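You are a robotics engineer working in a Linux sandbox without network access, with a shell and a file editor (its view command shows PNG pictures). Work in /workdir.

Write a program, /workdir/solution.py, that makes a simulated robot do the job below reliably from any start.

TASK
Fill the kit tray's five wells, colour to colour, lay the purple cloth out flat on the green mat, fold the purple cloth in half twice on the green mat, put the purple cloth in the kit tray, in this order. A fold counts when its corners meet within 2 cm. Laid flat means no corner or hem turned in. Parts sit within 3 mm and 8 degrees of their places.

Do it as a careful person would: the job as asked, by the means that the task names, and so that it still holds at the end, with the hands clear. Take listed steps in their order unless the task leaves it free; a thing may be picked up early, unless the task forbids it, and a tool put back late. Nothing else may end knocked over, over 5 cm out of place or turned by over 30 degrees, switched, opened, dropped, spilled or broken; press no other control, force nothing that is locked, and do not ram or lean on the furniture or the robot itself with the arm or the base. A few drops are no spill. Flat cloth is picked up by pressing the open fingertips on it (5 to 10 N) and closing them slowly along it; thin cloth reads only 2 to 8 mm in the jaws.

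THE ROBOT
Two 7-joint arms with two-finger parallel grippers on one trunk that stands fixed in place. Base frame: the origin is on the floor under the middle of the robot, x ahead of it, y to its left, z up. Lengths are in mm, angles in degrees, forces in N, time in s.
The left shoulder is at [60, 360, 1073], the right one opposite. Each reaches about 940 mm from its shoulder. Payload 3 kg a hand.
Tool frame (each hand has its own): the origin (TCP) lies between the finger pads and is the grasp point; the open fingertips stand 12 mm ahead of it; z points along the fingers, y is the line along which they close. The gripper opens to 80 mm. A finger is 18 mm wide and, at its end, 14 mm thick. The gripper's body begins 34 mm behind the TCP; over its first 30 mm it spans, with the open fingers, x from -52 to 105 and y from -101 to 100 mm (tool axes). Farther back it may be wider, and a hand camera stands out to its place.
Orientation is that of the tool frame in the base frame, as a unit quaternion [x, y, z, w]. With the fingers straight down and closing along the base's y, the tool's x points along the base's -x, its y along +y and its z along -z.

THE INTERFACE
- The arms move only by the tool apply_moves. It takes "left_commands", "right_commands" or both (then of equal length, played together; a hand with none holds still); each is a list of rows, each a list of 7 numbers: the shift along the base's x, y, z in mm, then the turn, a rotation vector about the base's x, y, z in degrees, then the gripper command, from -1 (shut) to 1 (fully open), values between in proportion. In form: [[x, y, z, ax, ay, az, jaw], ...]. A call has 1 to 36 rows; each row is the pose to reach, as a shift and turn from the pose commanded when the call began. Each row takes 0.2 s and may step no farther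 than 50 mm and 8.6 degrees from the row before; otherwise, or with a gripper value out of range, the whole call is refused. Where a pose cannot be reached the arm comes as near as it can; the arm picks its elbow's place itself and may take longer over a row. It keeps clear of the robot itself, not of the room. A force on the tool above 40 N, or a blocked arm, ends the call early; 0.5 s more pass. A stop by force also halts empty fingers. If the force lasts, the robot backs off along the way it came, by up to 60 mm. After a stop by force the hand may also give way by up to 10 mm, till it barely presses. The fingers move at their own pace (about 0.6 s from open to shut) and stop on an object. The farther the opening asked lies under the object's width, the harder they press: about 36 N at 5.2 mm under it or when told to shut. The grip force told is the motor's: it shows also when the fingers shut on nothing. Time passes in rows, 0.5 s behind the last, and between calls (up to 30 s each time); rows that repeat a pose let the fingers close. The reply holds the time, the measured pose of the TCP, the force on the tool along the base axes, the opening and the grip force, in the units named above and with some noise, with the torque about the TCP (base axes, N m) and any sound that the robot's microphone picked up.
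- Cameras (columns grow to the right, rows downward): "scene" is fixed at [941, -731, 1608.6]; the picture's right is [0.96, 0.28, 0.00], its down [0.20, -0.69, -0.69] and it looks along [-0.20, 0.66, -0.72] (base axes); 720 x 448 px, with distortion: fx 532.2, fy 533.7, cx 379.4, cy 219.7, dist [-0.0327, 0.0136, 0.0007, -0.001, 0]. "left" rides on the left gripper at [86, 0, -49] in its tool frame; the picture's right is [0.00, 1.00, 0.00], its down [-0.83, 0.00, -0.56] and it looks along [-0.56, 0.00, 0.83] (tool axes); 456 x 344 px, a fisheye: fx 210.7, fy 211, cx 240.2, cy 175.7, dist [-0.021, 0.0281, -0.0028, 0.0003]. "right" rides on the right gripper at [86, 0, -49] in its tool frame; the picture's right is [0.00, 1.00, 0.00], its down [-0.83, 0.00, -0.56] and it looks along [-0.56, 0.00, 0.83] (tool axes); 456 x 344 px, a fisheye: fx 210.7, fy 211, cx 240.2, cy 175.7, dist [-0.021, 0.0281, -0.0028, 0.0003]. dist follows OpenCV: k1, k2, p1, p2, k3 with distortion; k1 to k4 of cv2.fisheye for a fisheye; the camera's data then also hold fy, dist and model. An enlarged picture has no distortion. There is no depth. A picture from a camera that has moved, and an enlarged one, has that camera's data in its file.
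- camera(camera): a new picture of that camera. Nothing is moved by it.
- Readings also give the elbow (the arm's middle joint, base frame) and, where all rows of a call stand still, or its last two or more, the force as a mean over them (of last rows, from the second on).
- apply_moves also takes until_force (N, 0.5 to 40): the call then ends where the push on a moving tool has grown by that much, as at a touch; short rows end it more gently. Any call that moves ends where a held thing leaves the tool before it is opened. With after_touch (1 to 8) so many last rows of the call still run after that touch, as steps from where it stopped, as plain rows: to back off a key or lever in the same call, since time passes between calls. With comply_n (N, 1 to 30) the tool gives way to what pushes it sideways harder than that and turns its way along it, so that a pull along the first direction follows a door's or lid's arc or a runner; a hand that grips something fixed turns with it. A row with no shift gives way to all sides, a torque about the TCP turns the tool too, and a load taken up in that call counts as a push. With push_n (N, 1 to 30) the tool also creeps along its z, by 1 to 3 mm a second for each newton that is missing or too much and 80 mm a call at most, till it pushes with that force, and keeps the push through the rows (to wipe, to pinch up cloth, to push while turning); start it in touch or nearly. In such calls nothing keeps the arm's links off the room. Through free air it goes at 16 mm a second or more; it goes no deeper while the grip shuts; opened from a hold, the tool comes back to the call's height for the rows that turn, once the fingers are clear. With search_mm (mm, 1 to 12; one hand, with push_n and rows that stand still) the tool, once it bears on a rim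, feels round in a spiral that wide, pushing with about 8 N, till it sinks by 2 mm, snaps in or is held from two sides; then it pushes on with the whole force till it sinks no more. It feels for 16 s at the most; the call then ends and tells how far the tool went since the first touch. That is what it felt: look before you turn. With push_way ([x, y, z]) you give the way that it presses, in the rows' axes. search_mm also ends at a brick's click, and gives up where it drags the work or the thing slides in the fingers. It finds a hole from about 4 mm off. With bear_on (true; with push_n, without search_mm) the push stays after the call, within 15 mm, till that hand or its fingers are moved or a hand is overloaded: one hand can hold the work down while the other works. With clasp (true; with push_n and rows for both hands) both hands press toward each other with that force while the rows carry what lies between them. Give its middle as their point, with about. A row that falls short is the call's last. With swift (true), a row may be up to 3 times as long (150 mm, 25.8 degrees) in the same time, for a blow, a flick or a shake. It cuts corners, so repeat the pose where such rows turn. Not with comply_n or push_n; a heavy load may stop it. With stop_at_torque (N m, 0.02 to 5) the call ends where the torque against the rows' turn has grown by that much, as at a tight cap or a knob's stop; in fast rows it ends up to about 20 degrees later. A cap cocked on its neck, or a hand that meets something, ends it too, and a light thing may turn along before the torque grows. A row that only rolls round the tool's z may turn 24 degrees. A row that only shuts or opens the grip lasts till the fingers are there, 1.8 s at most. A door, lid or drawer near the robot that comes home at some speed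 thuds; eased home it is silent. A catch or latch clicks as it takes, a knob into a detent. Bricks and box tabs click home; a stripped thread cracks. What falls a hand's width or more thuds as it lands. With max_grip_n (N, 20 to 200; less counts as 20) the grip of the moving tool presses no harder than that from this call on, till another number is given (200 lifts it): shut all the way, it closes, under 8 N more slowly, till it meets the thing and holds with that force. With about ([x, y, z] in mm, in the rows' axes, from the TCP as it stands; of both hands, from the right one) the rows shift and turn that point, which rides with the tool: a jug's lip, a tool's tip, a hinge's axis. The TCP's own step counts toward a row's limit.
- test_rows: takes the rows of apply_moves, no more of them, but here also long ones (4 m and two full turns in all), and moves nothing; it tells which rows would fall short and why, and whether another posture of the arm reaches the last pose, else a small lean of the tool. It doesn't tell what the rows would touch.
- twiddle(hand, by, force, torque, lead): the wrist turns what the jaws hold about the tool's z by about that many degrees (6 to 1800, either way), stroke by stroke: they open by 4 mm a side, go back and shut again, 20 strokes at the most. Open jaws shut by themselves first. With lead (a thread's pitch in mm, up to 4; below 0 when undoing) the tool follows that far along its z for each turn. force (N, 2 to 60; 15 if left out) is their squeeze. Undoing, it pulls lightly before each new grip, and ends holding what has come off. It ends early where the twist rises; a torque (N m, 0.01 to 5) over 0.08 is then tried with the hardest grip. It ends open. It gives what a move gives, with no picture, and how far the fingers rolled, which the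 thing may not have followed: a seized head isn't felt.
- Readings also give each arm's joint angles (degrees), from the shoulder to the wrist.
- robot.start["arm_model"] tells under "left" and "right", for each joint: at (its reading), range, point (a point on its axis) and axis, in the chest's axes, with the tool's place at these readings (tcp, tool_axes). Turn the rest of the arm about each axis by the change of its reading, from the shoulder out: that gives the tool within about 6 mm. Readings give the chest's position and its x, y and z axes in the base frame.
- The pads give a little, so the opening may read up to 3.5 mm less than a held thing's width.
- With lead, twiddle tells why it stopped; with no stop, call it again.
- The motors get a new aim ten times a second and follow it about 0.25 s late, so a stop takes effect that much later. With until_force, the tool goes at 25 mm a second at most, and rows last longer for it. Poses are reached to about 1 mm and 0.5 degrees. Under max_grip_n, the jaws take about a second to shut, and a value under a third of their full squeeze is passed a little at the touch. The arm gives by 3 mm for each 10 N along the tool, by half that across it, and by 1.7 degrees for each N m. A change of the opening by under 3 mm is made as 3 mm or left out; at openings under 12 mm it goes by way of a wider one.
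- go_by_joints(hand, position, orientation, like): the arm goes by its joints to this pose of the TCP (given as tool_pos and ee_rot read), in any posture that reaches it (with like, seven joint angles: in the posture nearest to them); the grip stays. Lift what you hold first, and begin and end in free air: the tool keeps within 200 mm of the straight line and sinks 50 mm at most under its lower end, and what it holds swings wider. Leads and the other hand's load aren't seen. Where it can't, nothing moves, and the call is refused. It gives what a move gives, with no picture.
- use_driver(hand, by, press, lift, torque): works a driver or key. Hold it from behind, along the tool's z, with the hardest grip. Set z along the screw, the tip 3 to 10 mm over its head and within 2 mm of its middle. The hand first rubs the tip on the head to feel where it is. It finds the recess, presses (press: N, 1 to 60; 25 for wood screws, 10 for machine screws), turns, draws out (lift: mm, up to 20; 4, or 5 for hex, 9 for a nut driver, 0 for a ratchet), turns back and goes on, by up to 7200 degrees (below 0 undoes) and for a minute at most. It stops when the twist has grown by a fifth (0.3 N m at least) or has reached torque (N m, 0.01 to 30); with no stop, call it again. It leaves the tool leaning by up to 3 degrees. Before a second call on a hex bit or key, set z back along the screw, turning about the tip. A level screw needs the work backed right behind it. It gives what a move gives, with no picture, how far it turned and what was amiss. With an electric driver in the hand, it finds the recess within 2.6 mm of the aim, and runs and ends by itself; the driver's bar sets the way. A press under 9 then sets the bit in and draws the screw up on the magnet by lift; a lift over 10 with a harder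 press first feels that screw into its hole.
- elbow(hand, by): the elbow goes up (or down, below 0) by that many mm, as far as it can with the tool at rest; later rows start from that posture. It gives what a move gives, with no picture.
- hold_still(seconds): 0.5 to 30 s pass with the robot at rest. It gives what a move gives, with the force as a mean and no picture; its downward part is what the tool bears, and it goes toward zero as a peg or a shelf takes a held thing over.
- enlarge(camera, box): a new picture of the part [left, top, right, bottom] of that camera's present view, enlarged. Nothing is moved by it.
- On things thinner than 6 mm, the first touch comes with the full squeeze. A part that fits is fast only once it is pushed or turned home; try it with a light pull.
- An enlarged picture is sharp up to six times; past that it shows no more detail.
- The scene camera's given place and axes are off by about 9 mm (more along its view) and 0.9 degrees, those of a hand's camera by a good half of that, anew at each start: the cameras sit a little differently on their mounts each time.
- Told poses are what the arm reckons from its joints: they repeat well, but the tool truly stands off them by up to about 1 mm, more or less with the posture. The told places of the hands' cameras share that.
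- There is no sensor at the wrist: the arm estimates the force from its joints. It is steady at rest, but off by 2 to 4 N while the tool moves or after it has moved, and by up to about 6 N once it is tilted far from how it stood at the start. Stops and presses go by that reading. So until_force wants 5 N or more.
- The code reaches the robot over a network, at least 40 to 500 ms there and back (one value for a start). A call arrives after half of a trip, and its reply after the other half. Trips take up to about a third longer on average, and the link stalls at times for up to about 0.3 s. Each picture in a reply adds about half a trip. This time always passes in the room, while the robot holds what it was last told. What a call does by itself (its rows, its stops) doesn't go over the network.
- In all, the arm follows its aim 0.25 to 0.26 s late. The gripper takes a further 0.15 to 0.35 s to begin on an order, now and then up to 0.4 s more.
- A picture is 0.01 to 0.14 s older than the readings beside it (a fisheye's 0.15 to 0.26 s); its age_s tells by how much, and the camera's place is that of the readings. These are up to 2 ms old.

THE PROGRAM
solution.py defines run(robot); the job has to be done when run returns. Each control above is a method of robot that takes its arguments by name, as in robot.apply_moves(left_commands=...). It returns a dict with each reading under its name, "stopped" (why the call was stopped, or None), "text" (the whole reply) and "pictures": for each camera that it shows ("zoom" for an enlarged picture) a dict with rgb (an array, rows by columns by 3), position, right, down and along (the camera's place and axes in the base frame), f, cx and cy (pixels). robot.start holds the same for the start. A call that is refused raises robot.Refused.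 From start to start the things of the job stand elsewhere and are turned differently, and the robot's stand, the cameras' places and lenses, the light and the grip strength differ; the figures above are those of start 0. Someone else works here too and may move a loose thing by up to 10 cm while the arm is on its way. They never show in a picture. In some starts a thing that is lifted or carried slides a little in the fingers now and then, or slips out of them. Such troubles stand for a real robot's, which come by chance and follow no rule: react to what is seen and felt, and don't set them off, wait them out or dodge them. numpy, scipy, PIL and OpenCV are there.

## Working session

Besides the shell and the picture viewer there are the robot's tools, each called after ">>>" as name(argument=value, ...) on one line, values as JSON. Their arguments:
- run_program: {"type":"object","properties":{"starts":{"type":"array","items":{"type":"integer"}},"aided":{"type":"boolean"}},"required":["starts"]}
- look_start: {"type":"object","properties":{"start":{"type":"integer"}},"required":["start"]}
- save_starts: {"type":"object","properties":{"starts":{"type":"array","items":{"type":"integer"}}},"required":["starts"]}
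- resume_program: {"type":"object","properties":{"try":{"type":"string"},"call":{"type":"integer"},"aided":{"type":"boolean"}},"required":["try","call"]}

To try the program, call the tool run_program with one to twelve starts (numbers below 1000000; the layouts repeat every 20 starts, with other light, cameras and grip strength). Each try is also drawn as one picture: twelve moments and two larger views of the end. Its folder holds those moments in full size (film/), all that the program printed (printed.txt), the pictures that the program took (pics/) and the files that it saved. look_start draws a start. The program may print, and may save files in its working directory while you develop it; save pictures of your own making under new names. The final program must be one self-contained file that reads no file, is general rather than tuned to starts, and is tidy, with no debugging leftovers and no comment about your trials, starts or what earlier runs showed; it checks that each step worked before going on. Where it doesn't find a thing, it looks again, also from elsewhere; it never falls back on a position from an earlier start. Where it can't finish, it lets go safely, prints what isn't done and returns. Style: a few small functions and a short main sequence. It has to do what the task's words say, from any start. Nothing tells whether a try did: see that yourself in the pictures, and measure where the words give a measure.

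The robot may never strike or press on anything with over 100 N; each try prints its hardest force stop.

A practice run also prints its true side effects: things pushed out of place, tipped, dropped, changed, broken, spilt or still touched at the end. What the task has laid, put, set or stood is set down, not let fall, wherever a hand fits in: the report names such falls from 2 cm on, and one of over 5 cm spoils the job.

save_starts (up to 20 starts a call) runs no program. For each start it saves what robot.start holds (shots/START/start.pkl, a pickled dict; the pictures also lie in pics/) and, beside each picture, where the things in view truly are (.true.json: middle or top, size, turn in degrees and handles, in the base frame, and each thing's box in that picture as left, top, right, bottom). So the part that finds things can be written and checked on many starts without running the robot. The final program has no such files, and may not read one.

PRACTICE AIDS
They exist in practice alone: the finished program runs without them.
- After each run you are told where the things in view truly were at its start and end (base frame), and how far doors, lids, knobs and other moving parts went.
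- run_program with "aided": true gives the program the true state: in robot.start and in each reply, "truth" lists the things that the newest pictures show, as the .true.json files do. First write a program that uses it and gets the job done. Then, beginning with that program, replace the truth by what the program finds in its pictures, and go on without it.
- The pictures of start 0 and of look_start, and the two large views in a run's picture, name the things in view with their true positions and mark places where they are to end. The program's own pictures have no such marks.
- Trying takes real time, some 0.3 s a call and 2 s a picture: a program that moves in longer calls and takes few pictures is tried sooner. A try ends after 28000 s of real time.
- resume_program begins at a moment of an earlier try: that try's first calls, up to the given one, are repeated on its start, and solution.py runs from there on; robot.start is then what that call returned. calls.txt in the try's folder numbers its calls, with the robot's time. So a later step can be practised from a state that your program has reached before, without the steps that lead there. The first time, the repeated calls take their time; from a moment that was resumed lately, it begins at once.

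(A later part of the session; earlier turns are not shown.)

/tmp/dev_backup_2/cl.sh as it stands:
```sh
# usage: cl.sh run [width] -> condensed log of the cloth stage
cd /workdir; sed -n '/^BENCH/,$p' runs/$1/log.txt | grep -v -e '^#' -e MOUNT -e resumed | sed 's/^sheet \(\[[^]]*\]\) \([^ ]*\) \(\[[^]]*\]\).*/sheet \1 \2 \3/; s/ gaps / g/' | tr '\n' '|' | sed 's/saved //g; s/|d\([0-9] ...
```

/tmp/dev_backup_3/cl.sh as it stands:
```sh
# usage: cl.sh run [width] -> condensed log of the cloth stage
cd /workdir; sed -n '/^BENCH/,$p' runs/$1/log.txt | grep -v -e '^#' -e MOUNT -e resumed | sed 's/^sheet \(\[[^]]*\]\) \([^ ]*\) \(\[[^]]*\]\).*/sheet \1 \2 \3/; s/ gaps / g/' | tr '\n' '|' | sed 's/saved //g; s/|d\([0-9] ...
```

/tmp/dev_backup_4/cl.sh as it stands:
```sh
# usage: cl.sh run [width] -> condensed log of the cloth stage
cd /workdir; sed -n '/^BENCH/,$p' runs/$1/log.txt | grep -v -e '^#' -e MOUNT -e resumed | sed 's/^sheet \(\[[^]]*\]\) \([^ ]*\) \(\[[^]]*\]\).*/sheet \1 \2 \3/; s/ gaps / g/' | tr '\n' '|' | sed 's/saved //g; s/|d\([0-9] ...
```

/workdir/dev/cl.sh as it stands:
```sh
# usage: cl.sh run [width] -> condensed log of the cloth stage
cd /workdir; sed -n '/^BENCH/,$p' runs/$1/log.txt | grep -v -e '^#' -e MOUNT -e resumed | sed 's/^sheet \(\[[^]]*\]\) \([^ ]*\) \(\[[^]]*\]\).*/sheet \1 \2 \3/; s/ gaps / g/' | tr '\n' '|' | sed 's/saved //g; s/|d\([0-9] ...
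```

>>> run_program(starts=[7,11,12,13,14,15,16,17], aided=true)

```text
start 7: the program ran to its end; ended at 260 s after 173 calls; force stops 0; side effects: none; picture: runs/060_start7/film.png
truly, at the start (base frame, mm): air bulb middle [597.0, -274.0, 784.0], turned -99.0 degrees; pocket spray middle [587.0, -97.0, 790.0], turned -66.0 degrees; gel pot middle [576.0, -15.0, 763.0], turned -82.0 degrees; key brush middle [603.0, -195.0, 781.0], turned -91.0 degrees; lens pen middle [620.0, -145.0, 773.0], turned -66.0 degrees; purple cloth middle [796.0, -354.0, 760.0], its own corners [[742.0, -428.0, 742.0], [810.0, -381.0, 741.0], [921.0, -359.0, 741.0], [690.0, -273.0, 741.0]], 31% lying open; green mat top [885.0, 360.0, 740.0], turned -90.0 degrees; kit tray top [745.0, -110.0, 744.0], turned -90.0 degrees; portable drive middle [660.0, -510.0, 748.0], turned -86.0 degrees
truly, at the end (base frame, mm): air bulb middle [871.0, -35.0, 788.0], turned -87.0 degrees; pocket spray middle [784.0, 75.0, 790.0], turned -52.0 degrees; gel pot middle [598.0, -76.0, 758.0], turned 70.0 degrees; key brush middle [724.0, 77.0, 781.0], turned -75.0 degrees; lens pen middle [757.0, -26.0, 752.0], turned -111.0 degrees; purple cloth middle [796.0, -354.0, 760.0], its own corners [[742.0, -428.0, 742.0], [810.0, -381.0, 741.0], [921.0, -359.0, 741.0], [690.0, -273.0, 741.0]], 31% lying open; green mat top [885.0, 360.0, 740.0], turned -90.0 degrees; kit tray top [745.0, -110.0, 744.0], turned -90.0 degrees; portable drive middle [660.0, -510.0, 748.0], turned -86.0 degrees; blue t-shirt middle [804.0, 554.0, 786.0], its own corners (two of the hem, then the upper outer ends) [[902.0, 510.0, 742.0], [870.0, 529.0, 741.0], [901.0, 593.0, 770.0], [900.0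, 579.0, 744.0]], the middle of its top edge [745.0, 575.0, 819.0], 12% lying open; flat mailing box left front ear middle [643.0, -601.0, 741.0], turned to -0.0 degrees (shut 90.0, open 0.0); usb hub middle [800.0, -510.0, 749.0], turned -95.0 degrees; flat mailing box left side middle [740.0, -601.0, 741.0], turned to 0.0 degrees (shut 90.0, open 0.0)
truly, parts that move: flat mailing box left front ear turns from 90 (shut) to 0 (open) degrees: -0 at the start, -0 to -0 on the way, -0 at the end; flat mailing box left side turns from 90 (shut) to 0 (open) degrees: 0 at the start, 0 to 0 on the way, 0 at the end; flat mailing box left back ear turns from 90 (shut) to 0 (open) degrees: 0 at the start, 0 to 0 on the way, 0 at the end; flat mailing box left lid wing turns from 90 (shut) to 0 (open) degrees: 0 at the start, 0 to 0 on the way, 0 at the end
Stopped: there is no room to stand the green part up. Not done: filling the wells; laying the cloth flat, folding it twice and putting it in the tray.

start 11: the program ran to its end; ended at 367 s after 221 calls; force stops 0; side effects: none; picture: runs/060_start11/film.png
truly, at the start (base frame, mm): air bulb middle [642.0, -302.0, 784.0], turned -101.0 degrees; pocket spray middle [609.0, -97.0, 790.0], turned -84.0 degrees; gel pot middle [591.0, -36.0, 763.0], turned -74.0 degrees; key brush middle [603.0, -224.0, 781.0], turned -100.0 degrees; lens pen middle [585.0, -171.0, 773.0], turned -104.0 degrees; purple cloth middle [796.0, -354.0, 760.0], its own corners [[742.0, -428.0, 742.0], [810.0, -380.0, 741.0], [921.0, -359.0, 741.0], [690.0, -272.0, 741.0]], 31% lying open; green mat top [885.0, 360.0, 740.0], turned -90.0 degrees; kit tray top [745.0, -110.0, 744.0], turned -90.0 degrees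; portable drive middle [660.0, -510.0, 748.0], turned -86.0 degrees
truly, at the end (base frame, mm): air bulb middle [871.0, -35.0, 788.0], turned -131.0 degrees; pocket spray middle [872.0, -81.0, 794.0], turned -36.0 degrees; gel pot middle [871.0, -124.0, 767.0], turned -35.0 degrees; key brush middle [871.0, -163.0, 785.0], turned -60.0 degrees; lens pen middle [872.0, -194.0, 777.0], turned 16.0 degrees; purple cloth middle [796.0, -354.0, 760.0], its own corners [[742.0, -428.0, 742.0], [810.0, -380.0, 741.0], [921.0, -359.0, 741.0], [690.0, -272.0, 741.0]], 31% lying open; green mat top [885.0, 360.0, 740.0], turned -90.0 degrees; kit tray top [745.0, -110.0, 744.0], turned -90.0 degrees; kit tray middle [776.0, -110.0, 753.0], turned -90.0 degrees; blue t-shirt middle [804.0, 554.0, 786.0], its own corners (two of the hem, then the upper outer ends) [[902.0, 511.0, 742.0], [870.0, 530.0, 741.0], [900.0, 594.0, 770.0], [900.0, 579.0, 744.0]], the middle of its top edge [745.0, 576.0, 819.0], 12% lying open; portable drive middle [660.0, -510.0, 748.0], turned -86.0 degrees; usb hub middle [800.0, -510.0, 749.0], turned -95.0 degrees
truly, parts that move: flat mailing box left front ear turns from 90 (shut) to 0 (open) degrees: -0 at the start, -0 to -0 on the way, -0 at the end; flat mailing box left side turns from 90 (shut) to 0 (open) degrees: 0 at the start, 0 to 0 on the way, 0 at the end; flat mailing box left back ear turns from 90 (shut) to 0 (open) degrees: 0 at the start, 0 to 0 on the way, 0 at the end; flat mailing box left lid wing turns from 90 (shut) to 0 (open) degrees: 0 at the start, 0 to 0 on the way, 0 at the end

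start 12: the program ran to its end; ended at 1116 s after 421 calls; force stops 0; side effects: none; picture: runs/060_start12/film.png
truly, at the start (base frame, mm): air bulb middle [624.0, -265.0, 784.0], turned -101.0 degrees; pocket spray middle [608.0, -85.0, 790.0], turned -88.0 degrees; gel pot middle [601.0, -29.0, 763.0], turned -99.0 degrees; key brush middle [567.0, -188.0, 781.0], turned -79.0 degrees; lens pen middle [613.0, -148.0, 773.0], turned -97.0 degrees; purple cloth middle [796.0, -354.0, 760.0], its own corners [[742.0, -428.0, 742.0], [810.0, -381.0, 741.0], [921.0, -359.0, 741.0], [690.0, -273.0, 741.0]], 31% lying open; green mat top [885.0, 360.0, 740.0], turned -90.0 degrees; kit tray top [745.0, -110.0, 744.0], turned -90.0 degrees; portable drive middle [660.0, -510.0, 748.0], turned -86.0 degrees; flat mailing box left front ear middle [643.0, -601.0, 741.0], turned to -0.0 degrees (shut 90.0, open 0.0)
truly, at the end (base frame, mm): air bulb middle [872.0, -36.0, 788.0], turned -139.0 degrees; pocket spray middle [872.0, -83.0, 794.0], turned -20.0 degrees; gel pot middle [871.0, -124.0, 767.0], turned -25.0 degrees; key brush middle [872.0, -164.0, 785.0], turned -45.0 degrees; lens pen middle [871.0, -195.0, 777.0], turned -7.0 degrees; purple cloth middle [741.0, -115.0, 748.0], its own corners [[670.0, -179.0, 748.0], [667.0, -187.0, 747.0], [676.0, -185.0, 755.0], [671.0, -184.0, 748.0]], 26% lying open; green mat top [885.0, 360.0, 740.0], turned -90.0 degrees; kit tray top [745.0, -111.0, 744.0], turned -90.0 degrees; portable drive middle [660.0, -510.0, 748.0], turned -86.0 degrees; blue t-shirt middle [804.0, 554.0, 786.0], its own corners (two of the hem, then the upper outer ends) [[902.0, 510.0, 742.0], [870.0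, 529.0, 741.0], [901.0, 593.0, 770.0], [900.0, 579.0, 744.0]], the middle of its top edge [745.0, 575.0, 819.0], 12% lying open; flat mailing box left front ear middle [643.0, -601.0, 741.0], turned to -0.0 degrees (shut 90.0, open 0.0); usb hub middle [800.0, -510.0, 749.0], turned -95.0 degrees; flat mailing box left side middle [740.0, -601.0, 741.0], turned to 0.0 degrees (shut 90.0, open 0.0)
truly, parts that move: flat mailing box left front ear turns from 90 (shut) to 0 (open) degrees: -0 at the start, -0 to -0 on the way, -0 at the end; flat mailing box left side turns from 90 (shut) to 0 (open) degrees: 0 at the start, 0 to 0 on the way, 0 at the end; flat mailing box left back ear turns from 90 (shut) to 0 (open) degrees: 0 at the start, 0 to 0 on the way, 0 at the end; flat mailing box left lid wing turns from 90 (shut) to 0 (open) degrees: 0 at the start, 0 to 0 on the way, 0 at the end
Done: the five wells are filled and the cloth lies folded in the tray.

start 13: the program ran to its end; ended at 1268 s after 530 calls; force stops 0; side effects: none; picture: runs/060_start13/film.png
truly, at the start (base frame, mm): air bulb middle [583.0, -305.0, 784.0], turned -77.0 degrees; pocket spray middle [588.0, -94.0, 790.0], turned -74.0 degrees; gel pot middle [602.0, -28.0, 763.0], turned -67.0 degrees; key brush middle [654.0, -276.0, 781.0], turned -64.0 degrees; lens pen middle [580.0, -195.0, 773.0], turned -111.0 degrees; purple cloth middle [796.0, -354.0, 760.0], its own corners [[742.0, -428.0, 742.0], [810.0, -380.0, 741.0], [921.0, -359.0, 741.0], [690.0, -272.0, 741.0]], 31% lying open; green mat top [885.0, 360.0, 740.0], turned -90.0 degrees; kit tray top [745.0, -110.0, 744.0], turned -90.0 degrees; portable drive middle [660.0, -510.0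, 748.0], turned -86.0 degrees; flat mailing box left front ear middle [644.0, -601.0, 741.0], turned to -0.0 degrees (shut 90.0, open 0.0); kit tray middle [776.0, -110.0, 753.0], turned -90.0 degrees
truly, at the end (base frame, mm): air bulb middle [871.0, -35.0, 788.0], turned -75.0 degrees; pocket spray middle [872.0, -81.0, 794.0], turned -86.0 degrees; gel pot middle [871.0, -123.0, 767.0], turned -8.0 degrees; key brush middle [871.0, -163.0, 785.0], turned -17.0 degrees; lens pen middle [872.0, -195.0, 777.0], turned -117.0 degrees; purple cloth middle [743.0, -116.0, 749.0], its own corners [[673.0, -186.0, 747.0], [672.0, -180.0, 748.0], [680.0, -184.0, 751.0], [673.0, -187.0, 745.0]], 26% lying open; green mat top [885.0, 360.0, 740.0], turned -90.0 degrees; kit tray top [745.0, -110.0, 744.0], turned -90.0 degrees; portable drive middle [660.0, -510.0, 748.0], turned -86.0 degrees; blue t-shirt middle [804.0, 554.0, 786.0], its own corners (two of the hem, then the upper outer ends) [[902.0, 511.0, 742.0], [870.0, 530.0, 741.0], [900.0, 594.0, 770.0], [900.0, 579.0, 744.0]], the middle of its top edge [745.0, 576.0, 819.0], 12% lying open; flat mailing box left front ear middle [644.0, -601.0, 741.0], turned to -0.0 degrees (shut 90.0, open 0.0); usb hub middle [800.0, -510.0, 749.0], turned -95.0 degrees; flat mailing box left side middle [740.0, -601.0, 741.0], turned to 0.0 degrees (shut 90.0, open 0.0)
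truly, parts that move: flat mailing box left front ear turns from 90 (shut) to 0 (open) degrees: -0 at the start, -0 to -0 on the way, -0 at the end; flat mailing box left side turns from 90 (shut) to 0 (open) degrees: 0 at the start, 0 to 0 on the way, 0 at the end; flat mailing box left back ear turns from 90 (shut) to 0 (open) degrees: 0 at the start, 0 to 0 on the way, 0 at the end; flat mailing box left lid wing turns from 90 (shut) to 0 (open) degrees: 0 at the start, 0 to 0 on the way, 0 at the end; flat mailing box wall top turns from 90 (shut) to 0 (open) degrees: -0 at the start, -0 to -0 on the way, -0 at the end; flat mailing box inner wall turns from 90 (shut) to 0 (open) degrees: 0 at the start, 0 to 0 on the way, 0 at the end
Done: the five wells are filled and the cloth lies folded in the tray.

start 14: the program ran to its end; ended at 963 s after 407 calls; force stops 0; side effects: none; picture: runs/060_start14/film.png
truly, at the start (base frame, mm): air bulb middle [655.0, -328.0, 784.0], turned -53.0 degrees; pocket spray middle [586.0, -89.0, 790.0], turned -89.0 degrees; gel pot middle [603.0, -22.0, 763.0], turned -92.0 degrees; key brush middle [614.0, -244.0, 781.0], turned -118.0 degrees; lens pen middle [581.0, -175.0, 773.0], turned -84.0 degrees; purple cloth middle [796.0, -354.0, 760.0], its own corners [[742.0, -428.0, 742.0], [810.0, -380.0, 741.0], [921.0, -359.0, 741.0], [690.0, -272.0, 741.0]], 31% lying open; green mat top [885.0, 360.0, 740.0], turned -90.0 degrees; kit tray top [745.0, -110.0, 744.0], turned -90.0 degrees; portable drive middle [660.0, -510.0, 748.0], turned -86.0 degrees; flat mailing box left front ear middle [644.0, -601.0, 741.0], turned to -0.0 degrees (shut 90.0, open 0.0); kit tray middle [776.0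, -110.0, 753.0], turned -90.0 degrees
truly, at the end (base frame, mm): air bulb middle [871.0, -35.0, 788.0], turned -84.0 degrees; pocket spray middle [871.0, -81.0, 794.0], turned -52.0 degrees; gel pot middle [871.0, -124.0, 767.0], turned -33.0 degrees; key brush middle [872.0, -163.0, 785.0], turned -76.0 degrees; lens pen middle [872.0, -195.0, 777.0], turned -67.0 degrees; purple cloth middle [739.0, -110.0, 752.0], its own corners [[677.0, -179.0, 748.0], [688.0, -181.0, 754.0], [651.0, -171.0, 751.0], [677.0, -180.0, 746.0]], 27% lying open; green mat top [885.0, 360.0, 740.0], turned -90.0 degrees; kit tray top [745.0, -110.0, 744.0], turned -90.0 degrees; portable drive middle [660.0, -510.0, 748.0], turned -86.0 degrees; blue t-shirt middle [804.0, 554.0, 786.0], its own corners (two of the hem, then the upper outer ends) [[902.0, 511.0, 742.0], [870.0, 530.0, 741.0], [900.0, 594.0, 770.0], [900.0, 579.0, 744.0]], the middle of its top edge [745.0, 576.0, 819.0], 12% lying open; flat mailing box left front ear middle [644.0, -601.0, 741.0], turned to -0.0 degrees (shut 90.0, open 0.0); usb hub middle [800.0, -510.0, 749.0], turned -95.0 degrees; flat mailing box left side middle [740.0, -601.0, 741.0], turned to 0.0 degrees (shut 90.0, open 0.0)
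truly, parts that move: flat mailing box left front ear turns from 90 (shut) to 0 (open) degrees: -0 at the start, -0 to -0 on the way, -0 at the end; flat mailing box left side turns from 90 (shut) to 0 (open) degrees: 0 at the start, 0 to 0 on the way, 0 at the end; flat mailing box left back ear turns from 90 (shut) to 0 (open) degrees: 0 at the start, 0 to 0 on the way, 0 at the end; flat mailing box left lid wing turns from 90 (shut) to 0 (open) degrees: 0 at the start, 0 to 0 on the way, 0 at the end
Done: the five wells are filled and the cloth lies folded in the tray.

start 15: the program ran to its end; ended at 663 s after 302 calls; force stops 0; side effects: none; picture: runs/060_start15/film.png
truly, at the start (base frame, mm): air bulb middle [613.0, -312.0, 784.0], turned -124.0 degrees; pocket spray middle [578.0, -88.0, 790.0], turned -73.0 degrees; gel pot middle [597.0, -16.0, 763.0], turned -96.0 degrees; key brush middle [614.0, -216.0, 781.0], turned -77.0 degrees; lens pen middle [589.0, -158.0, 773.0], turned -70.0 degrees; purple cloth middle [796.0, -354.0, 760.0], its own corners [[742.0, -428.0, 742.0], [810.0, -380.0, 741.0], [921.0, -359.0, 741.0], [690.0, -272.0, 741.0]], 31% lying open; green mat top [885.0, 360.0, 740.0], turned -90.0 degrees; kit tray top [745.0, -110.0, 744.0], turned -90.0 degrees; portable drive middle [660.0, -510.0, 748.0], turned -86.0 degrees; flat mailing box left front ear middle [644.0, -601.0, 741.0], turned to -0.0 degrees (shut 90.0, open 0.0); usb hub middle [800.0, -510.0, 749.0], turned -95.0 degrees; flat mailing box left side middle [740.0, -601.0, 741.0], turned to 0.0 degrees (shut 90.0, open 0.0)
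truly, at the end (base frame, mm): air bulb middle [871.0, -36.0, 788.0], turned -127.0 degrees; pocket spray middle [871.0, -82.0, 794.0], turned -37.0 degrees; gel pot middle [871.0, -124.0, 767.0], turned -38.0 degrees; key brush middle [872.0, -163.0, 785.0], turned -39.0 degrees; lens pen middle [872.0, -195.0, 777.0], turned -49.0 degrees; purple cloth middle [745.0, -100.0, 751.0], its own corners [[669.0, -188.0, 747.0], [777.0, -34.0, 747.0], [732.0, -79.0, 747.0], [671.0, -188.0, 745.0]], 26% lying open; green mat top [885.0, 360.0, 740.0], turned -90.0 degrees; kit tray top [745.0, -110.0, 744.0], turned -90.0 degrees; portable drive middle [660.0, -510.0, 748.0], turned -86.0 degrees; blue t-shirt middle [804.0, 554.0, 786.0], its own corners (two of the hem, then the upper outer ends) [[902.0, 511.0, 742.0], [870.0, 530.0, 741.0], [900.0, 594.0, 770.0], [900.0, 579.0, 744.0]], the middle of its top edge [745.0, 576.0, 819.0], 12% lying open; flat mailing box left front ear middle [644.0, -601.0, 741.0], turned to -0.0 degrees (shut 90.0, open 0.0); usb hub middle [800.0, -510.0, 749.0], turned -95.0 degrees; flat mailing box left side middle [740.0, -601.0, 741.0], turned to 0.0 degrees (shut 90.0, open 0.0)
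truly, parts that move: flat mailing box left front ear turns from 90 (shut) to 0 (open) degrees: -0 at the start, -0 to -0 on the way, -0 at the end; flat mailing box left side turns from 90 (shut) to 0 (open) degrees: 0 at the start, 0 to 0 on the way, 0 at the end; flat mailing box left back ear turns from 90 (shut) to 0 (open) degrees: 0 at the start, 0 to 0 on the way, 0 at the end; flat mailing box left lid wing turns from 90 (shut) to 0 (open) degrees: 0 at the start, 0 to 0 on the way, 0 at the end; flat mailing box wall top turns from 90 (shut) to 0 (open) degrees: -0 at the start, -0 to -0 on the way, -0 at the end
Done: the five wells are filled and the cloth lies folded in the tray.

start 16: the program ran to its end; ended at 1612 s after 678 calls; force stops 0; side effects: none; picture: runs/060_start16/film.png
truly, at the start (base frame, mm): air bulb middle [671.0, -316.0, 784.0], turned -86.0 degrees; pocket spray middle [566.0, -100.0, 790.0], turned -84.0 degrees; gel pot middle [599.0, 0.0, 763.0], turned -67.0 degrees; key brush middle [586.0, -217.0, 781.0], turned -84.0 degrees; lens pen middle [613.0, -56.0, 773.0], turned -98.0 degrees; purple cloth middle [796.0, -354.0, 760.0], its own corners [[742.0, -428.0, 742.0], [810.0, -381.0, 741.0], [921.0, -359.0, 741.0], [690.0, -273.0, 741.0]], 31% lying open; green mat top [885.0, 360.0, 740.0], turned -90.0 degrees; kit tray top [745.0, -110.0, 744.0], turned -90.0 degrees; portable drive middle [660.0, -510.0, 748.0], turned -86.0 degrees; flat mailing box left front ear middle [643.0, -601.0, 741.0], turned to -0.0 degrees (shut 90.0, open 0.0); flat mailing box left side middle [740.0, -601.0, 741.0], turned to 0.0 degrees (shut 90.0, open 0.0); usb hub middle [800.0, -510.0, 749.0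], turned -95.0 degrees; flat mailing box inner wall middle [594.0, -725.0, 741.0], turned to 0.0 degrees (shut 90.0, open 0.0); flat mailing box wall top middle [620.0, -725.0, 741.0], turned to -0.0 degrees (shut 90.0, open 0.0); flat mailing box front wall middle [646.0, -725.0, 741.0], turned to -0.0 degrees (shut 90.0, open 0.0)
truly, at the end (base frame, mm): air bulb middle [871.0, -36.0, 788.0], turned -99.0 degrees; pocket spray middle [872.0, -82.0, 794.0], turned -48.0 degrees; gel pot middle [872.0, -125.0, 767.0], turned -10.0 degrees; key brush middle [872.0, -164.0, 785.0], turned -45.0 degrees; lens pen middle [871.0, -196.0, 777.0], turned -110.0 degrees; purple cloth middle [741.0, -115.0, 748.0], its own corners [[676.0, -184.0, 755.0], [668.0, -187.0, 745.0], [668.0, -184.0, 751.0], [670.0, -178.0, 754.0]], 25% lying open; green mat top [885.0, 360.0, 740.0], turned -90.0 degrees; kit tray top [745.0, -110.0, 744.0], turned -90.0 degrees; portable drive middle [660.0, -510.0, 748.0], turned -86.0 degrees; blue t-shirt middle [804.0, 554.0, 786.0], its own corners (two of the hem, then the upper outer ends) [[902.0, 510.0, 742.0], [870.0, 529.0, 741.0], [901.0, 593.0, 770.0], [900.0, 579.0, 744.0]], the middle of its top edge [745.0, 575.0, 819.0], 12% lying open; flat mailing box left front ear middle [643.0, -601.0, 741.0], turned to -0.0 degrees (shut 90.0, open 0.0); usb hub middle [800.0, -510.0, 749.0], turned -95.0 degrees; flat mailing box left side middle [740.0, -601.0, 741.0], turned to 0.0 degrees (shut 90.0, open 0.0)
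truly, parts that move: flat mailing box left front ear turns from 90 (shut) to 0 (open) degrees: -0 at the start, -0 to -0 on the way, -0 at the end; flat mailing box left side turns from 90 (shut) to 0 (open) degrees: 0 at the start, 0 to 0 on the way, 0 at the end; flat mailing box inner wall turns from 90 (shut) to 0 (open) degrees: 0 at the start, 0 to 0 on the way, 0 at the end; flat mailing box wall top turns from 90 (shut) to 0 (open) degrees: -0 at the start, -0 to -0 on the way, -0 at the end; flat mailing box front wall turns from 90 (shut) to 0 (open) degrees: -0 at the start, -0 to -0 on the way, -0 at the end; flat mailing box left back ear turns from 90 (shut) to 0 (open) degrees: 0 at the start, 0 to 0 on the way, 0 at the end; flat mailing box left lid wing turns from 90 (shut) to 0 (open) degrees: 0 at the start, 0 to 0 on the way, 0 at the end
Done: the five wells are filled and the cloth lies folded in the tray.

start 17: the program ran to its end; ended at 1477 s after 564 calls; force stops 0; side effects: none; picture: runs/060_start17/film.png
truly, at the start (base frame, mm): air bulb middle [652.0, -265.0, 784.0], turned -72.0 degrees; pocket spray middle [598.0, -90.0, 790.0], turned -69.0 degrees; gel pot middle [579.0, -15.0, 763.0], turned -92.0 degrees; key brush middle [589.0, -228.0, 781.0], turned -127.0 degrees; lens pen middle [622.0, -146.0, 773.0], turned -94.0 degrees; purple cloth middle [796.0, -354.0, 760.0], its own corners [[742.0, -428.0, 742.0], [810.0, -380.0, 741.0], [921.0, -359.0, 741.0], [690.0, -272.0, 741.0]], 31% lying open; green mat top [885.0, 360.0, 740.0], turned -90.0 degrees; kit tray top [745.0, -110.0, 744.0], turned -90.0 degrees; portable drive middle [660.0, -510.0, 748.0], turned -86.0 degrees; flat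 mailing box left front ear middle [644.0, -601.0, 741.0], turned to -0.0 degrees (shut 90.0, open 0.0); usb hub middle [800.0, -510.0, 749.0], turned -95.0 degrees
truly, at the end (base frame, mm): air bulb middle [872.0, -35.0, 788.0], turned -69.0 degrees; pocket spray middle [872.0, -81.0, 794.0], turned -37.0 degrees; gel pot middle [871.0, -124.0, 767.0], turned -59.0 degrees; key brush middle [872.0, -163.0, 785.0], turned -88.0 degrees; lens pen middle [873.0, -195.0, 777.0], turned -98.0 degrees; purple cloth middle [737.0, -108.0, 749.0], its own corners [[663.0, -170.0, 748.0], [662.0, -178.0, 748.0], [679.0, -193.0, 745.0], [666.0, -166.0, 750.0]], 27% lying open; green mat top [885.0, 360.0, 740.0], turned -90.0 degrees; kit tray top [745.0, -110.0, 744.0], turned -90.0 degrees; portable drive middle [660.0, -510.0, 748.0], turned -86.0 degrees; blue t-shirt middle [804.0, 554.0, 786.0], its own corners (two of the hem, then the upper outer ends) [[902.0, 511.0, 742.0], [870.0, 530.0, 741.0], [900.0, 594.0, 770.0], [900.0, 579.0, 744.0]], the middle of its top edge [745.0, 576.0, 819.0], 12% lying open; flat mailing box left front ear middle [644.0, -601.0, 741.0], turned to -0.0 degrees (shut 90.0, open 0.0); usb hub middle [800.0, -510.0, 749.0], turned -95.0 degrees; flat mailing box left side middle [740.0, -601.0, 741.0], turned to 0.0 degrees (shut 90.0, open 0.0)
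truly, parts that move: flat mailing box left front ear turns from 90 (shut) to 0 (open) degrees: -0 at the start, -0 to -0 on the way, -0 at the end; flat mailing box left side turns from 90 (shut) to 0 (open) degrees: 0 at the start, 0 to 0 on the way, 0 at the end; flat mailing box left back ear turns from 90 (shut) to 0 (open) degrees: 0 at the start, 0 to 0 on the way, 0 at the end; flat mailing box left lid wing turns from 90 (shut) to 0 (open) degrees: 0 at the start, 0 to 0 on the way, 0 at the end
Done: the five wells are filled and the cloth lies folded in the tray.
```

```bash
cd /workdir && for s in 14 15; do echo == $s; sh dev/cl.sh 060_start$s 300; done
```

```text
== 14
BENCH [528,22.2,-0.26]
d022|sheet [803 -316] 27.6 [165 177]|fill 0.3 False|corner 3.5 [692 -273] -22.6 right [721 -285 752 6.44 0 -60.8 30.]|refined [691 -272] -24.7|spread 2.3
d024|sheet [580 227] 15.4 [290 274]|fill 0.62 True
d025|sheet [735 218] 2.79 [255 280]|fill 0.85 False|flat? 21.6 [4.36 13.6 16.9 1.5] [0 13.6 16.9 0.]|TRUTH [[616,70,741],[599,356,741],[805,345,741],[848,130,749]] 757 0.84 g[286,219,239,206,333,336]
d026|sheet [705 222] 0.32 [260 279]
d027|sheet [645 220] -0.95 [260 278]|d030_hang|TRUTH [[486,79,1053],[484,368,1051],[478,362,754],[512,84,762]] 1053 0.09 g[289,280,292,297,411,406]
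d031|sheet [582 220] 1.69 [290 285]|fill 0.63 True
d032|sheet [714 221] -0.17 [291 288]|fill 1.0 False|flat? 2.04 [4.34 1.28 1.48 3.39] [0 0 0 0.]|TRUTH [[865,71,741],[865,369,745],[570,367,744],[569,75,741]] 750 0.98 g[298,292,296,295,417,417]
d033|sheet [653 223] 0.03 [291 287]|SLIPPED fold left 0.0|laid left None [507 367] [520 348] [90 -0.]|laid right [590 24.6] [507 78.7] [523 97.7] [82.9 -53.7]|kept False
d038|sheet [613 22.0] -2.32 [129 288]|folded [-10.4 0.] [16.1 -125] [131 152 17.3 2.5] 152|TRUTH [[538,42,741],[498,135,645],[608,13,741],[589,45,760]] 777 0.3 g[139,41,54,190,75,172]|TROUBLE the corners of the purple cloth's fold do not meet
d039|sheet [531 27.2] -2.81 [290 290]|fill 0.24 True
d040|sheet [673 24.5] 0.06 [233 290]|fill 0.38 True
d041|sheet [787 112] -42.9 [232 183]|fill 0.38 False|corner 3.06 [641 129] -2.44 left [672 127 752 -20.7 0 71.6 30.]|refined [639 125] -1.4|spread 2.0
d043|sheet [640 231] 45.1 [281 278]|fill 0.81 True
d044|sheet [713 210] 6.73 [284 282]|fill 0.94 False|flat? 13.5 [16.5 26.5 2.31 1.56] [16.5 26.5 0 0.]|TRUTH [[842,371,741],[843,102,766],[605,50,741],[548,336,741]] 766 0.94 g[270,291,296,244,399,377]
d045|sheet [716 225] -16.6 [283 256]
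d046|sheet [723 219] -10.8 [281 270]
d047|sheet [715 218] -2.91 [286 274]
d048|sheet [651 224] 0.49 [286 274]|d051_hang|TRUTH [[483,366,1050],[494,351,765],[471,81,758],[487,76,1054]] 1054 0.09 g[285,296,290,271,408,398]
d052|sheet [582 220] 0.65 [290 285]|fill 0.63 True
d053|sheet [713 219] -0.36 [291 289]|fill 1.0 False|flat? 2.19 [0.85 2.65 0.76 9.74] [0 0 0 0.]|TRUTH [[865,367,741],[570,357,744],[566,72,742],[862,69,741]] 751 0.98 g[295,296,298,285,420,410]
d054|sheet [652 223] -1.2 [291 288]|laid left [593 356] [509 370] [520 351] [84.3 -13.3]|laid right [605 64.2] [503 81.4] [523 100] [101 -16.7]|kept True
d059|sheet [668 210] 2.33 [145 296]|folded [5.71 7.27] [8.58 13.0] [1.37 3.45 1.39 5.13] 5.13|TRUTH [[593,358,741],[589,347,747],[603,57,743],[602,61,742]] 754 0.51 g[13,4,297,290,301,286]
d060|sheet [721 190] -1.25 [295 144]
d061|sheet [653 189] -0.52 [295 144]|laid left [601 253] [506 263] [520 250] [94.1 -9.57]|laid right [606 108] [505 118] [523 132] [100 -9.97]|kept True
d066|sheet [673 182] 1.73 [145 148]|folded [3.57 3.49] [6.75 5.98] [3.03 0.71 13.6 2.2] 13.6|TRUTH [[604,107,744],[616,106,750],[605,106,741],[607,106,743]] 775 0.25 g[13,2,3,14,3,11]|tray [-0.65 -0.35] 0.17 [253 207] 0.81|tray [-345 6.63] 68.9 [255 208] 0.06|d067_tray|well green 1.0|well orange 0.9
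d068|sheet [575 189] 1.86 [145 148]|d070_shut
d071|sheet [733 -107] -2.74 [160 155]|stowed [-129 -78.7] [39.7 81.7]|TRUTH [[677,-179,748],[688,-181,754],[651,-171,751],[677,-180,746]] 777 0.27 g[12,27,2,38,27,13]|tray [-0.78 0.29] 0.14 [242 207] 0.8|tray [-121 -19.7] -70.6 [256 208] 0.12|tray [-64.8 -81.5] 99.7 [256 208] 0.08|d072_tray|well gre

== 15
BENCH [527,11.9,-0.21]
d022|sheet [803 -317] 27.4 [165 178]|fill 0.3 False|corner 3.22 [692 -272] -23.6 right [720 -285 753 6.44 0 -59.9 30.]|refined [691 -272] -24.5|spread 2.3
d024|sheet [581 207] 16.8 [290 278]|fill 0.64 True
d025|sheet [733 210] 3.12 [258 282]|fill 0.87 False|flat? 22.2 [5.2 14.6 14.9 1.13] [0 14.6 14.9 0.]|TRUTH [[612,65,741],[596,350,741],[805,342,741],[845,124,745]] 758 0.86 g[285,221,240,209,337,336]
d026|sheet [707 211] 0.15 [262 282]
d027|sheet [660 210] -1.03 [262 279]|d030_hang|TRUTH [[485,75,1058],[482,361,1050],[478,351,752],[517,77,769]] 1058 0.1 g[286,277,290,298,412,401]
d031|sheet [581 212] 1.87 [290 287]|fill 0.64 True
d032|sheet [712 208] 0.1 [293 289]|fill 1.01 False|flat? 2.18 [3.22 0.3 0.98 4.41] [0 0 0 0.]|TRUTH [[864,62,741],[862,359,746],[568,357,742],[567,64,741]] 750 0.98 g[297,293,297,294,417,417]
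d033|sheet [653 212] 0.03 [293 289]|laid left [591 357] [506 357] [519 338] [84.8 0.15]|laid right [596 67.2] [506 67.9] [522 86.9] [89.9 -0.38]|kept True
d038|sheet [659 213] 1.47 [145 295]|folded [5.36 5.54] [7.29 9.32] [3.08 0.65 1.76 1.34] 3.08|TRUTH [[592,65,741],[583,361,741],[583,361,745],[591,66,743]] 751 0.52 g[296,295,2,4,296,295]
d039|sheet [718 177] -1.21 [294 145]
d040|sheet [652 178] -0.65 [294 145]|SLIPPED fold right 0.0|laid left [595 299] [506 252] [519 238] [88.9 47.4]|laid right [589 157] [504 106] [522 120] [85.1 50.8]|kept False
d045|sheet [664 226] -2.97 [146 150]|folded [5.29 4.89] [7.52 8.05] [0.34 6 1.77 0.4] 6.0|TRUTH [[588,154,742],[707,292,743],[656,261,743],[591,154,741]] 776 0.26 g[182,125,3,59,126,180]|tray [-1.47 -1.39] 0.15 [253 207] 0.82|tray [-133 -38.8] -92.3 [256 208] 0.14|d046_tray|well green 1.0|well orang
d047|sheet [647 181] 0.85 [147 150]
d048|sheet [576 180] 0.18 [147 150]|d050_shut
d051|sheet [736 -106] 3.8 [154 155]|stowed [-120 -81.0] [42.3 87.5]|TRUTH [[669,-188,747],[777,-34,747],[732,-79,747],[671,-188,745]] 779 0.26 g[188,124,2,63,125,186]|tray [-1.54 -1.28] 0.15 [253 207] 0.82|tray [-133 -37.8] -91.7 [256 208] 0.13|d052_tray|well green 1.0|well orange 0.96|well blue 1.0
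```

```bash
cd /workdir && for s in 17 12 13 16; do echo == $s; sh dev/cl.sh 060_start$s 290 | sed 's/|tray .*//; s/|refined[^|]*//; s/TRUTH \[\[[^ ]*\]\]/T/' | tail -n +11; done
```

```text
== 17
d040|sheet [720 220] -1.09 [292 288]
d041|sheet [655 223] -0.39 [292 289]|laid left [615 369] [510 368] [523 348] [104 3.47]|laid right [605 78.1] [508 79.9] [523 98.6] [97.0 -0.27]|kept True
d046|sheet [675 222] -2.49 [147 294]|folded [7.52 5.84] [10.5 19.2] [3.04 1.28 1.17 3.37] 7.06|T 755 0.51 g[293,293,6,9,291,295]
d047|sheet [727 185] -2.0 [293 147]
d048|sheet [654 189] -0.62 [293 147]|laid left [608 260] [508 264] [522 249] [99.9 -2.6]|laid right [605 114] [506 116] [523 131] [99.1 -1.25]|kept True
d053|sheet [674 186] -1.09 [151 151]|folded [10.4 3.54] [12.9 7.59] [5.05 1.56 0.68 2.86] 5.05|T 762 0.27 g[6,8,2,11,7,7]
d055|sheet [582 191] -0.84 [151 151]|SLIPPED stow left 0.0
d058|sheet [711 161] -15.8 [146 121]|stowed [-150 194] [-2.31 346]|T 787 0.18 g[17,20,7,21,15,23]|TROUBLE the purple cloth does not lie folded in the tray
d059|sheet [654 267] -14.6 [290 290]|fill 0.17 False|corner 4.84 [767 89.7] 124 left [749 115 754 -19.5 0 -54.0 30.]|spread 2.0
d061|sheet [688 232] 26.8 [283 171]|fill 0.48 True
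d062|sheet [799 232] 27.0 [278 170]|fill 0.48 False|corner 3.31 [638 243] -16.0 left [668 235 754 -11.5 0 94.4 30.]
d064|corner 2.93 [712 94.8] 76.3 left [720 128 754 -19.2 0 -5.59 38.]|spread 2.3
d066|sheet [693 221] 27.1 [288 154]|fill 0.52 True
d067|sheet [803 219] 27.2 [287 153]|fill 0.52 False|corner 4.0 [641 218] -14.9 left [671 210 754 -13.7 0 91.1 30.]|spread 1.6
d069|sheet [626 256] 18.2 [290 203]|fill 0.45 True
d070|sheet [710 193] -40.2 [248 287]|fill 0.63 True
d071|sheet [717 220] -9.38 [245 284]|fill 0.63 False|flat? 100 [4.5 123 10.9 15.4] [0 123 10.9 15.4]|T 757 0.63 g[168,280,274,286,410,111]
d072|sheet [697 218] -0.71 [243 284]
d073|sheet [645 224] 1.28 [243 283]|d076_hang|T 1070 0.12 g[295,295,267,290,412,399]
d077|sheet [595 219] -0.07 [290 283]|fill 0.66 True
d078|sheet [718 217] -1.61 [291 288]|fill 1.0 False|flat? 3.21 [5.97 0.48 4.23 2.62] [0 0 0 0.]|T 751 0.99 g[294,296,290,289,416,410]
d079|sheet [653 223] -0.91 [291 287]|laid left [609 364] [510 370] [523 350] [99.2 -4.19]|laid right [600 77.9] [505 82.0] [523 100] [94.9 -2.62]|kept True
d084|sheet [668 219] -0.11 [147 293]|folded [7.09 5.55] [11.6 19.4] [4.38 2.08 0.61 5.43] 6.83|T 755 0.5 g[6,19,290,285,285,290]
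d085|sheet [726 185] -1.59 [293 147]
d086|sheet [655 189] -1.19 [293 146]|laid left [601 253] [510 266] [522 251] [91.7 -11.2]|laid right [611 108] [507 119] [524 133] [103 -9.56]|kept True
d091|sheet [676 181] 2.17 [150 152]|folded [10.1 5.86] [14.7 10.6] [9.52 2.4 2.23 0.67] 9.52|T 766 0.27 g[9,26,5,12,21,14]
d093|sheet [581 191] -0.39 [150 152]|d095_shut
d096|sheet [738 -109] -0.54 [152 160]|stowed [-116 -85.4] [38.6 82.3]|T 770 0.27 g[8,30,5,22,28,12]

== 12
d039|sheet [660 220] 0.84 [144 293]|fill 0.5 False|corner 2.05 [591 75.4] 44.9 left [613 97.2 753 -25.4 0 19.6 30.]|spread 2.3
d041|sheet [643 224] -44.9 [281 281]|fill 0.82 True
d042|sheet [671 224] -36.9 [286 275]|fill 0.88 True
d043|sheet [716 219] -4.06 [288 277]|fill 0.95 False|flat? 10.4 [0.67 11.5 25.0 3.24] [0 0 25.0 0.]|T 754 0.95 g[289,250,245,294,397,361]
d044|sheet [650 211] 3.02 [288 281]|d047_hang|T 1055 0.09 g[294,284,265,292,403,398]
d048|sheet [585 205] 0.35 [290 287]|fill 0.64 True
d049|sheet [716 212] 0.53 [291 290]|fill 1.0 False|flat? 2.85 [8.14 1.11 2.1 8.77] [0 0 0 8.77]|T 750 1.0 g[293,297,282,298,413,413]
d050|sheet [650 212] -0.44 [291 289]|d053_hang|T 1058 0.1 g[297,288,282,295,413,408]
d054|sheet [574 200] 4.32 [290 285]|fill 0.6 True
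d055|sheet [715 211] 0.17 [291 289]|fill 1.0 False|flat? 1.63 [1.61 4.91 2.58 2.94] [0 0 0 0.]|T 757 1.0 g[295,292,292,297,415,416]
d056|sheet [651 215] 0.98 [291 288]|laid left [599 360] [502 358] [519 339] [96.4 2.44]|laid right [604 71.0] [507 68.8] [523 87.8] [97.2 2.12]|kept True
d061|sheet [666 216] 0.36 [147 293]|folded [7.58 4.53] [9.68 15.8] [2.74 1.85 1.09 1.45] 7.29|T 756 0.49 g[9,5,293,296,294,295]
d062|sheet [718 183] -0.58 [293 147]
d063|sheet [653 179] -0.16 [293 147]|laid left [592 238] [506 254] [519 239] [85.2 -16.0]|laid right [610 92.4] [506 106] [523 121] [103 -14.3]|kept True
d068|sheet [671 172] 5.87 [148 149]|folded [7.57 1.69] [10.3 2.9] [3.66 1.35 2.18 0.86] 3.66|T 763 0.27 g[9,5,6,6,8,5]
d070|sheet [579 179] 0.47 [148 149]|d072_shut
d073|sheet [742 -114] -0.81 [151 155]|stowed [-111 -82.6] [42.4 76.2]|T 758 0.26 g[8,8,5,12,11,5]

== 13
d044|sheet [651 204] -1.58 [289 258]|d047_hang|T 1058 0.15 g[296,287,281,261,403,392]
d048|sheet [577 204] 2.72 [290 280]|fill 0.6 True
d049|sheet [712 212] -0.86 [292 287]|fill 1.0 False|flat? 2.65 [0.71 0.76 1.72 8.57] [0 0 0 0.]|T 750 1.0 g[295,296,285,296,418,410]
d050|sheet [654 218] 0.37 [292 286]|laid left [601 356] [507 361] [520 342] [94.2 -4.23]|laid right [608 64.7] [509 74.0] [523 93.] [99.2 -9.04]|kept True
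d055|sheet [672 210] 1.17 [147 293]|folded [7.4 6.31] [9.68 19.9] [1.21 1.44 2.41 6.21] 7.42|T 756 0.51 g[8,11,289,294,297,286]
d056|sheet [721 183] -1.23 [294 147]
d057|sheet [652 181] 0.01 [294 146]|laid left [611 249] [505 255] [519 240] [106 -5.11]|laid right [617 102] [505 107] [523 122] [111 -4.87]|kept True
d062|sheet [683 180] 0.86 [140 150]|folded [-0.54 2.83] [8.87 6.01] [2.91 2.35 22.9 2.34] 22.9|T 780 0.24 g[5,9,7,6,9,3]|TROUBLE forced
d063|sheet [758 251] 0.69 [290 290]|fill 0.23 False|corner 4.15 [760 111] 141 left [735 130 754 -18.7 0 -70.6 30.]
d065|corner 6.15 [628 97.8] 43.6 left [653 122 754 -21.8 0 24.5 38.]|spread 2.4
d067|sheet [652 223] -46.9 [285 279]|fill 0.84 True
d068|sheet [712 233] -10.1 [290 272]|fill 0.91 False|flat? 16.0 [4.19 6.8 24.3 25.5] [0 0 24.3 25.5]|T 769 0.91 g[288,231,260,283,385,362]
d069|sheet [705 216] 13.0 [249 285]
d070|sheet [711 212] 10.3 [255 280]
d071|sheet [718 217] 4.01 [251 285]
d072|sheet [665 220] 3.09 [262 282]|d075_hang|T 1051 0.09 g[284,277,286,291,408,397]
d076|sheet [577 221] -2.53 [290 288]|fill 0.62 True
d077|sheet [713 212] 0.81 [291 290]|fill 1.0 False|flat? 2.33 [8.54 2.6 2.69 6.61] [0 0 0 0.]|T 747 1.0 g[294,284,293,290,413,408]
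d078|sheet [651 215] -0.49 [291 290]|laid left [603 354] [506 361] [520 342] [96.6 -6.7]|laid right [611 63.1] [504 71.3] [523 90.2] [107 -7.87]|kept True
d083|sheet [674 212] 2.03 [145 293]|folded [5.6 3.12] [8.98 11.4] [5.02 1.57 0.71 5.82] 5.82|T 754 0.51 g[294,283,12,7,289,288]
d084|sheet [721 183] -0.66 [294 145]
d085|sheet [652 181] -0.2 [294 145]|laid left [599 243] [505 254] [519 241] [93.4 -11.2]|laid right [606 103] [505 109] [523 123] [100 -5.64]|kept True
d090|sheet [672 176] 1.66 [147 150]|folded [6.31 4.86] [9.23 9.87] [6.34 2.44 0.75 0.44] 6.34|T 766 0.26 g[11,7,2,10,6,10]
d092|sheet [577 181] -0.93 [147 149]|swing refused
d095|sheet [744 -112] -1.34 [150 155]|stowed [-107 -83.1] [45.3 77.0]|T 776 0.26 g[6,9,2,9,8,7]

== 16
d037|sheet [717 222] -0.21 [293 289]
d038|sheet [651 222] -0.4 [293 289]|laid left [590 374] [506 368] [518 349] [83.8 5.79]|laid right [584 81.4] [504 78.8] [523 97.8] [80.2 2.41]|kept True
d043|sheet [657 228] 0.59 [144 295]|folded [4.37 5.3] [6.71 9.84] [3.11 1.28 1.98 1.43] 3.11|T 751 0.5 g[294,295,5,5,292,297]
d044|sheet [720 189] -1.08 [294 145]
d045|sheet [653 189] 0.27 [294 144]|laid left [602 250] [505 261] [519 247] [97.6 -10.6]|laid right [611 105] [505 115] [523 129] [105 -11.1]|kept True
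d050|sheet [679 182] 3.43 [147 149]|folded [6.11 4.43] [7.07 7.91] [1.29 1.1 1.15 0.46] 2.33|T 757 0.26 g[2,8,2,6,7,3]
d052|sheet [647 187] 0.66 [147 149]
d053|sheet [577 188] 0.15 [147 149]|SLIPPED stow right 0.0
d056|sheet [710 214] 14.3 [144 110]|stowed [-143 253] [15.2 393]|T 776 0.18 g[27,91,98,22,40,78]|TROUBLE the purple cloth does not lie folded in the tray
d057|sheet [663 107] 15.0 [290 290]|fill 0.18 False|corner 4.31 [634 252] -38.0 left [659 233 753 -11.8 0 116 30.]|spread 2.0
d059|sheet [652 178] -25.3 [292 290]|fill 0.47 True
d060|sheet [757 180] -26.2 [289 290]|fill 0.47 False|corner 4.06 [695 371] -72.9 left [704 342 753 -1.59 0 161 30.]|spread 1.8
d062|sheet [683 246] -24.7 [292 141]|fill 0.48 True
d063|sheet [794 245] -23.9 [291 141]|fill 0.48 False|corner 3.84 [696 367] -73.0 left [705 337 753 -1.95 0 161 30.]|spread 2.0
d065|sheet [651 162] -24.2 [291 290]|fill 0.47 True
d066|sheet [757 164] -25.0 [290 290]|fill 0.48 False|corner 3.08 [692 355] -73.0 left [701 325 753 -3.05 0 160 30.]
d068|corner 3.22 [623 218] 18.7 left [656 229 753 -12.3 0 58.9 38.]
d070|corner 3.39 [673 347] -71.2 left [683 318 753 -3.81 0 157 30.]|spread 2.4
d072|sheet [685 232] -22.1 [289 142]|fill 0.47 True
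d073|sheet [793 233] -22.3 [289 142]|fill 0.48 False|corner 3.49 [633 224] 20.5 left [662 235 753 -11.6 0 57.8 30.]
d075|corner 4.28 [690 349] -70.4 left [702 316 753 -3.85 0 156 38.]|spread 2.4
d077|sheet [648 183] -31.5 [291 290]|fill 0.47 True
d078|sheet [756 182] -31.9 [288 290]|fill 0.48 False|corner 3.45 [716 379] -81.3 left [720 348 753 -0.96 0 170 30.]|spread 2.0
d080|sheet [686 252] -27.9 [286 136]|fill 0.46 True
d081|sheet [835 316] -30.0 [286 290]|fill 0.46 False|corner 4.2 [709 369] -74.7 left [717 339 753 -1.74 0 163 30.]|spread 2.0
d083|sheet [685 232] -14.0 [293 147]|fill 0.5 True
d084|sheet [790 230] -17.4 [289 146]|fill 0.51 False|corner 3.42 [677 343] -68.3 left [688 314 753 -4.1 0 154 30.]|spread 1.8
d086|sheet [638 162] -17.7 [263 290]|fill 0.36 True
d087|sheet [747 163] -17.7 [263 290]|fill 0.39 False|corner 4.06 [667 335] -61.8 left [682 308 753 -4.72 0 147 30.]|spread 2.4
d089|sheet [669 226] -23.0 [282 163]|fill 0.54 True
d090|sheet [775 226] -24.7 [287 165]|fill 0.56 False
d091|sheet [721 221] -0.25 [290 164]|fill 0.57 False|flat? 6.42 [2.73 4.69 13.2 9.45] [0 0 13.2 0.]|T 766 0.57 g[207,290,46,207,279,246]
d092|sheet [655 222] 1.04 [165 291]
d093|sheet [586 222] 0.57 [165 290]|d096_hang|T 1053 0.12 g[287,282,297,261,396,399]|TROUBLE the purple cloth does not lie flat
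d097|sheet [587 223] 2.0 [290 286]|fill 0.65 True
d098|sheet [716 219] 0.51 [292 290]|fill 1.01 False|flat? 1.79 [4.91 10.5 1.88 1.5] [0 0 0 0.]|T 758 0.98 g[289,293,296,273,407,406]
d099|sheet [652 223] -0.3 [292 288]|laid left [596 362] [506 369] [518 350] [89.9 -6.65]|laid right [610 70.9] [505 78.9] [523 97.9] [105 -8.25]|kept True
d104|sheet [666 220] 3.3 [147 295]|folded [6.86 5.08] [8.8 13.2] [5.43 0.48 0.27 0.89] 5.43|T 758 0.51 g[291,294,10,17,293,291]
d105|sheet [722 188] -1.07 [294 147]
d106|sheet [652 189] 0.25 [294 146]|laid left [600 250] [504 262] [519 247] [95.4 -11.3]|laid right [613 107] [505 115] [523 129] [108 -7.63]|kept True
d111|sheet [676 187] 2.79 [149 150]|folded [8.01 3.89] [11.0 5.6] [2.7 0.17 2.29 0.56] 2.7|T 762 0.27 g[11,5,7,6,7,12]
d113|sheet [578 185] 1.41 [149 151]|d115_shut
d116|sheet [740 -111] -0.12 [153 156]|stowed [-112 -82.2] [41.7 79.2]|T 761 0.25 g[13,7,8,6,8,12]
```

```bash
cd /workdir && python3 - <<'E'
import cv2,glob,numpy as np
sel=[(17,78),(17,84),(17,91),(16,98),(16,104),(14,66),(14,71),(13,62)]
ims=[]
for s,d in sel:
    im=cv2.imread(glob.glob(f'runs/060_start{s}/d{d:03d}_*')[0]); im=(255*(im/255.)**0.7).astype(np.uint8); im=cv2.resize(im,(450,450),interpolation=cv2.INTER_AREA)
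    cv2.putText(im,f'{s} d{d}',(3,14),0,0.5,(0,255,255),1); ims.append(im)
cv2.imwrite('dev/s.png',np.vstack([np.hstack(ims[:4]),np.hstack(ims[4:])]))
E
sh dev/cl.sh 060_start17 400 | grep -e d078 -e d084 -e d091 -e d096 | grep -o 'TRUTH[^|]*';  sh dev/cl.sh 060_start16 400 | grep -e d098 -e d104 | grep -o 'TRUTH[^|]*'
```

```text
TRUTH [[862,67,741],[568,74,741],[569,363,741],[865,357,741]] 751 0.99 g[294,296,290,289,416,410]
TRUTH [[600,75,743],[594,75,744],[585,360,743],[604,365,741]] 755 0.5 g[6,19,290,285,285,290]
TRUTH [[606,117,744],[608,108,743],[614,97,744],[602,121,745]] 766 0.27 g[9,26,5,12,21,14]
TRUTH [[663,-170,748],[662,-178,748],[679,-193,745],[666,-166,750]] 770 0.27 g[8,30,5,22,28,12]
TRUTH [[568,367,741],[579,78,758],[852,75,755],[864,368,741]] 758 0.98 g[289,293,296,273,407,406]
TRUTH [[585,364,746],[610,74,758],[607,71,741],[595,365,742]] 758 0.51 g[291,294,10,17,293,291]
```

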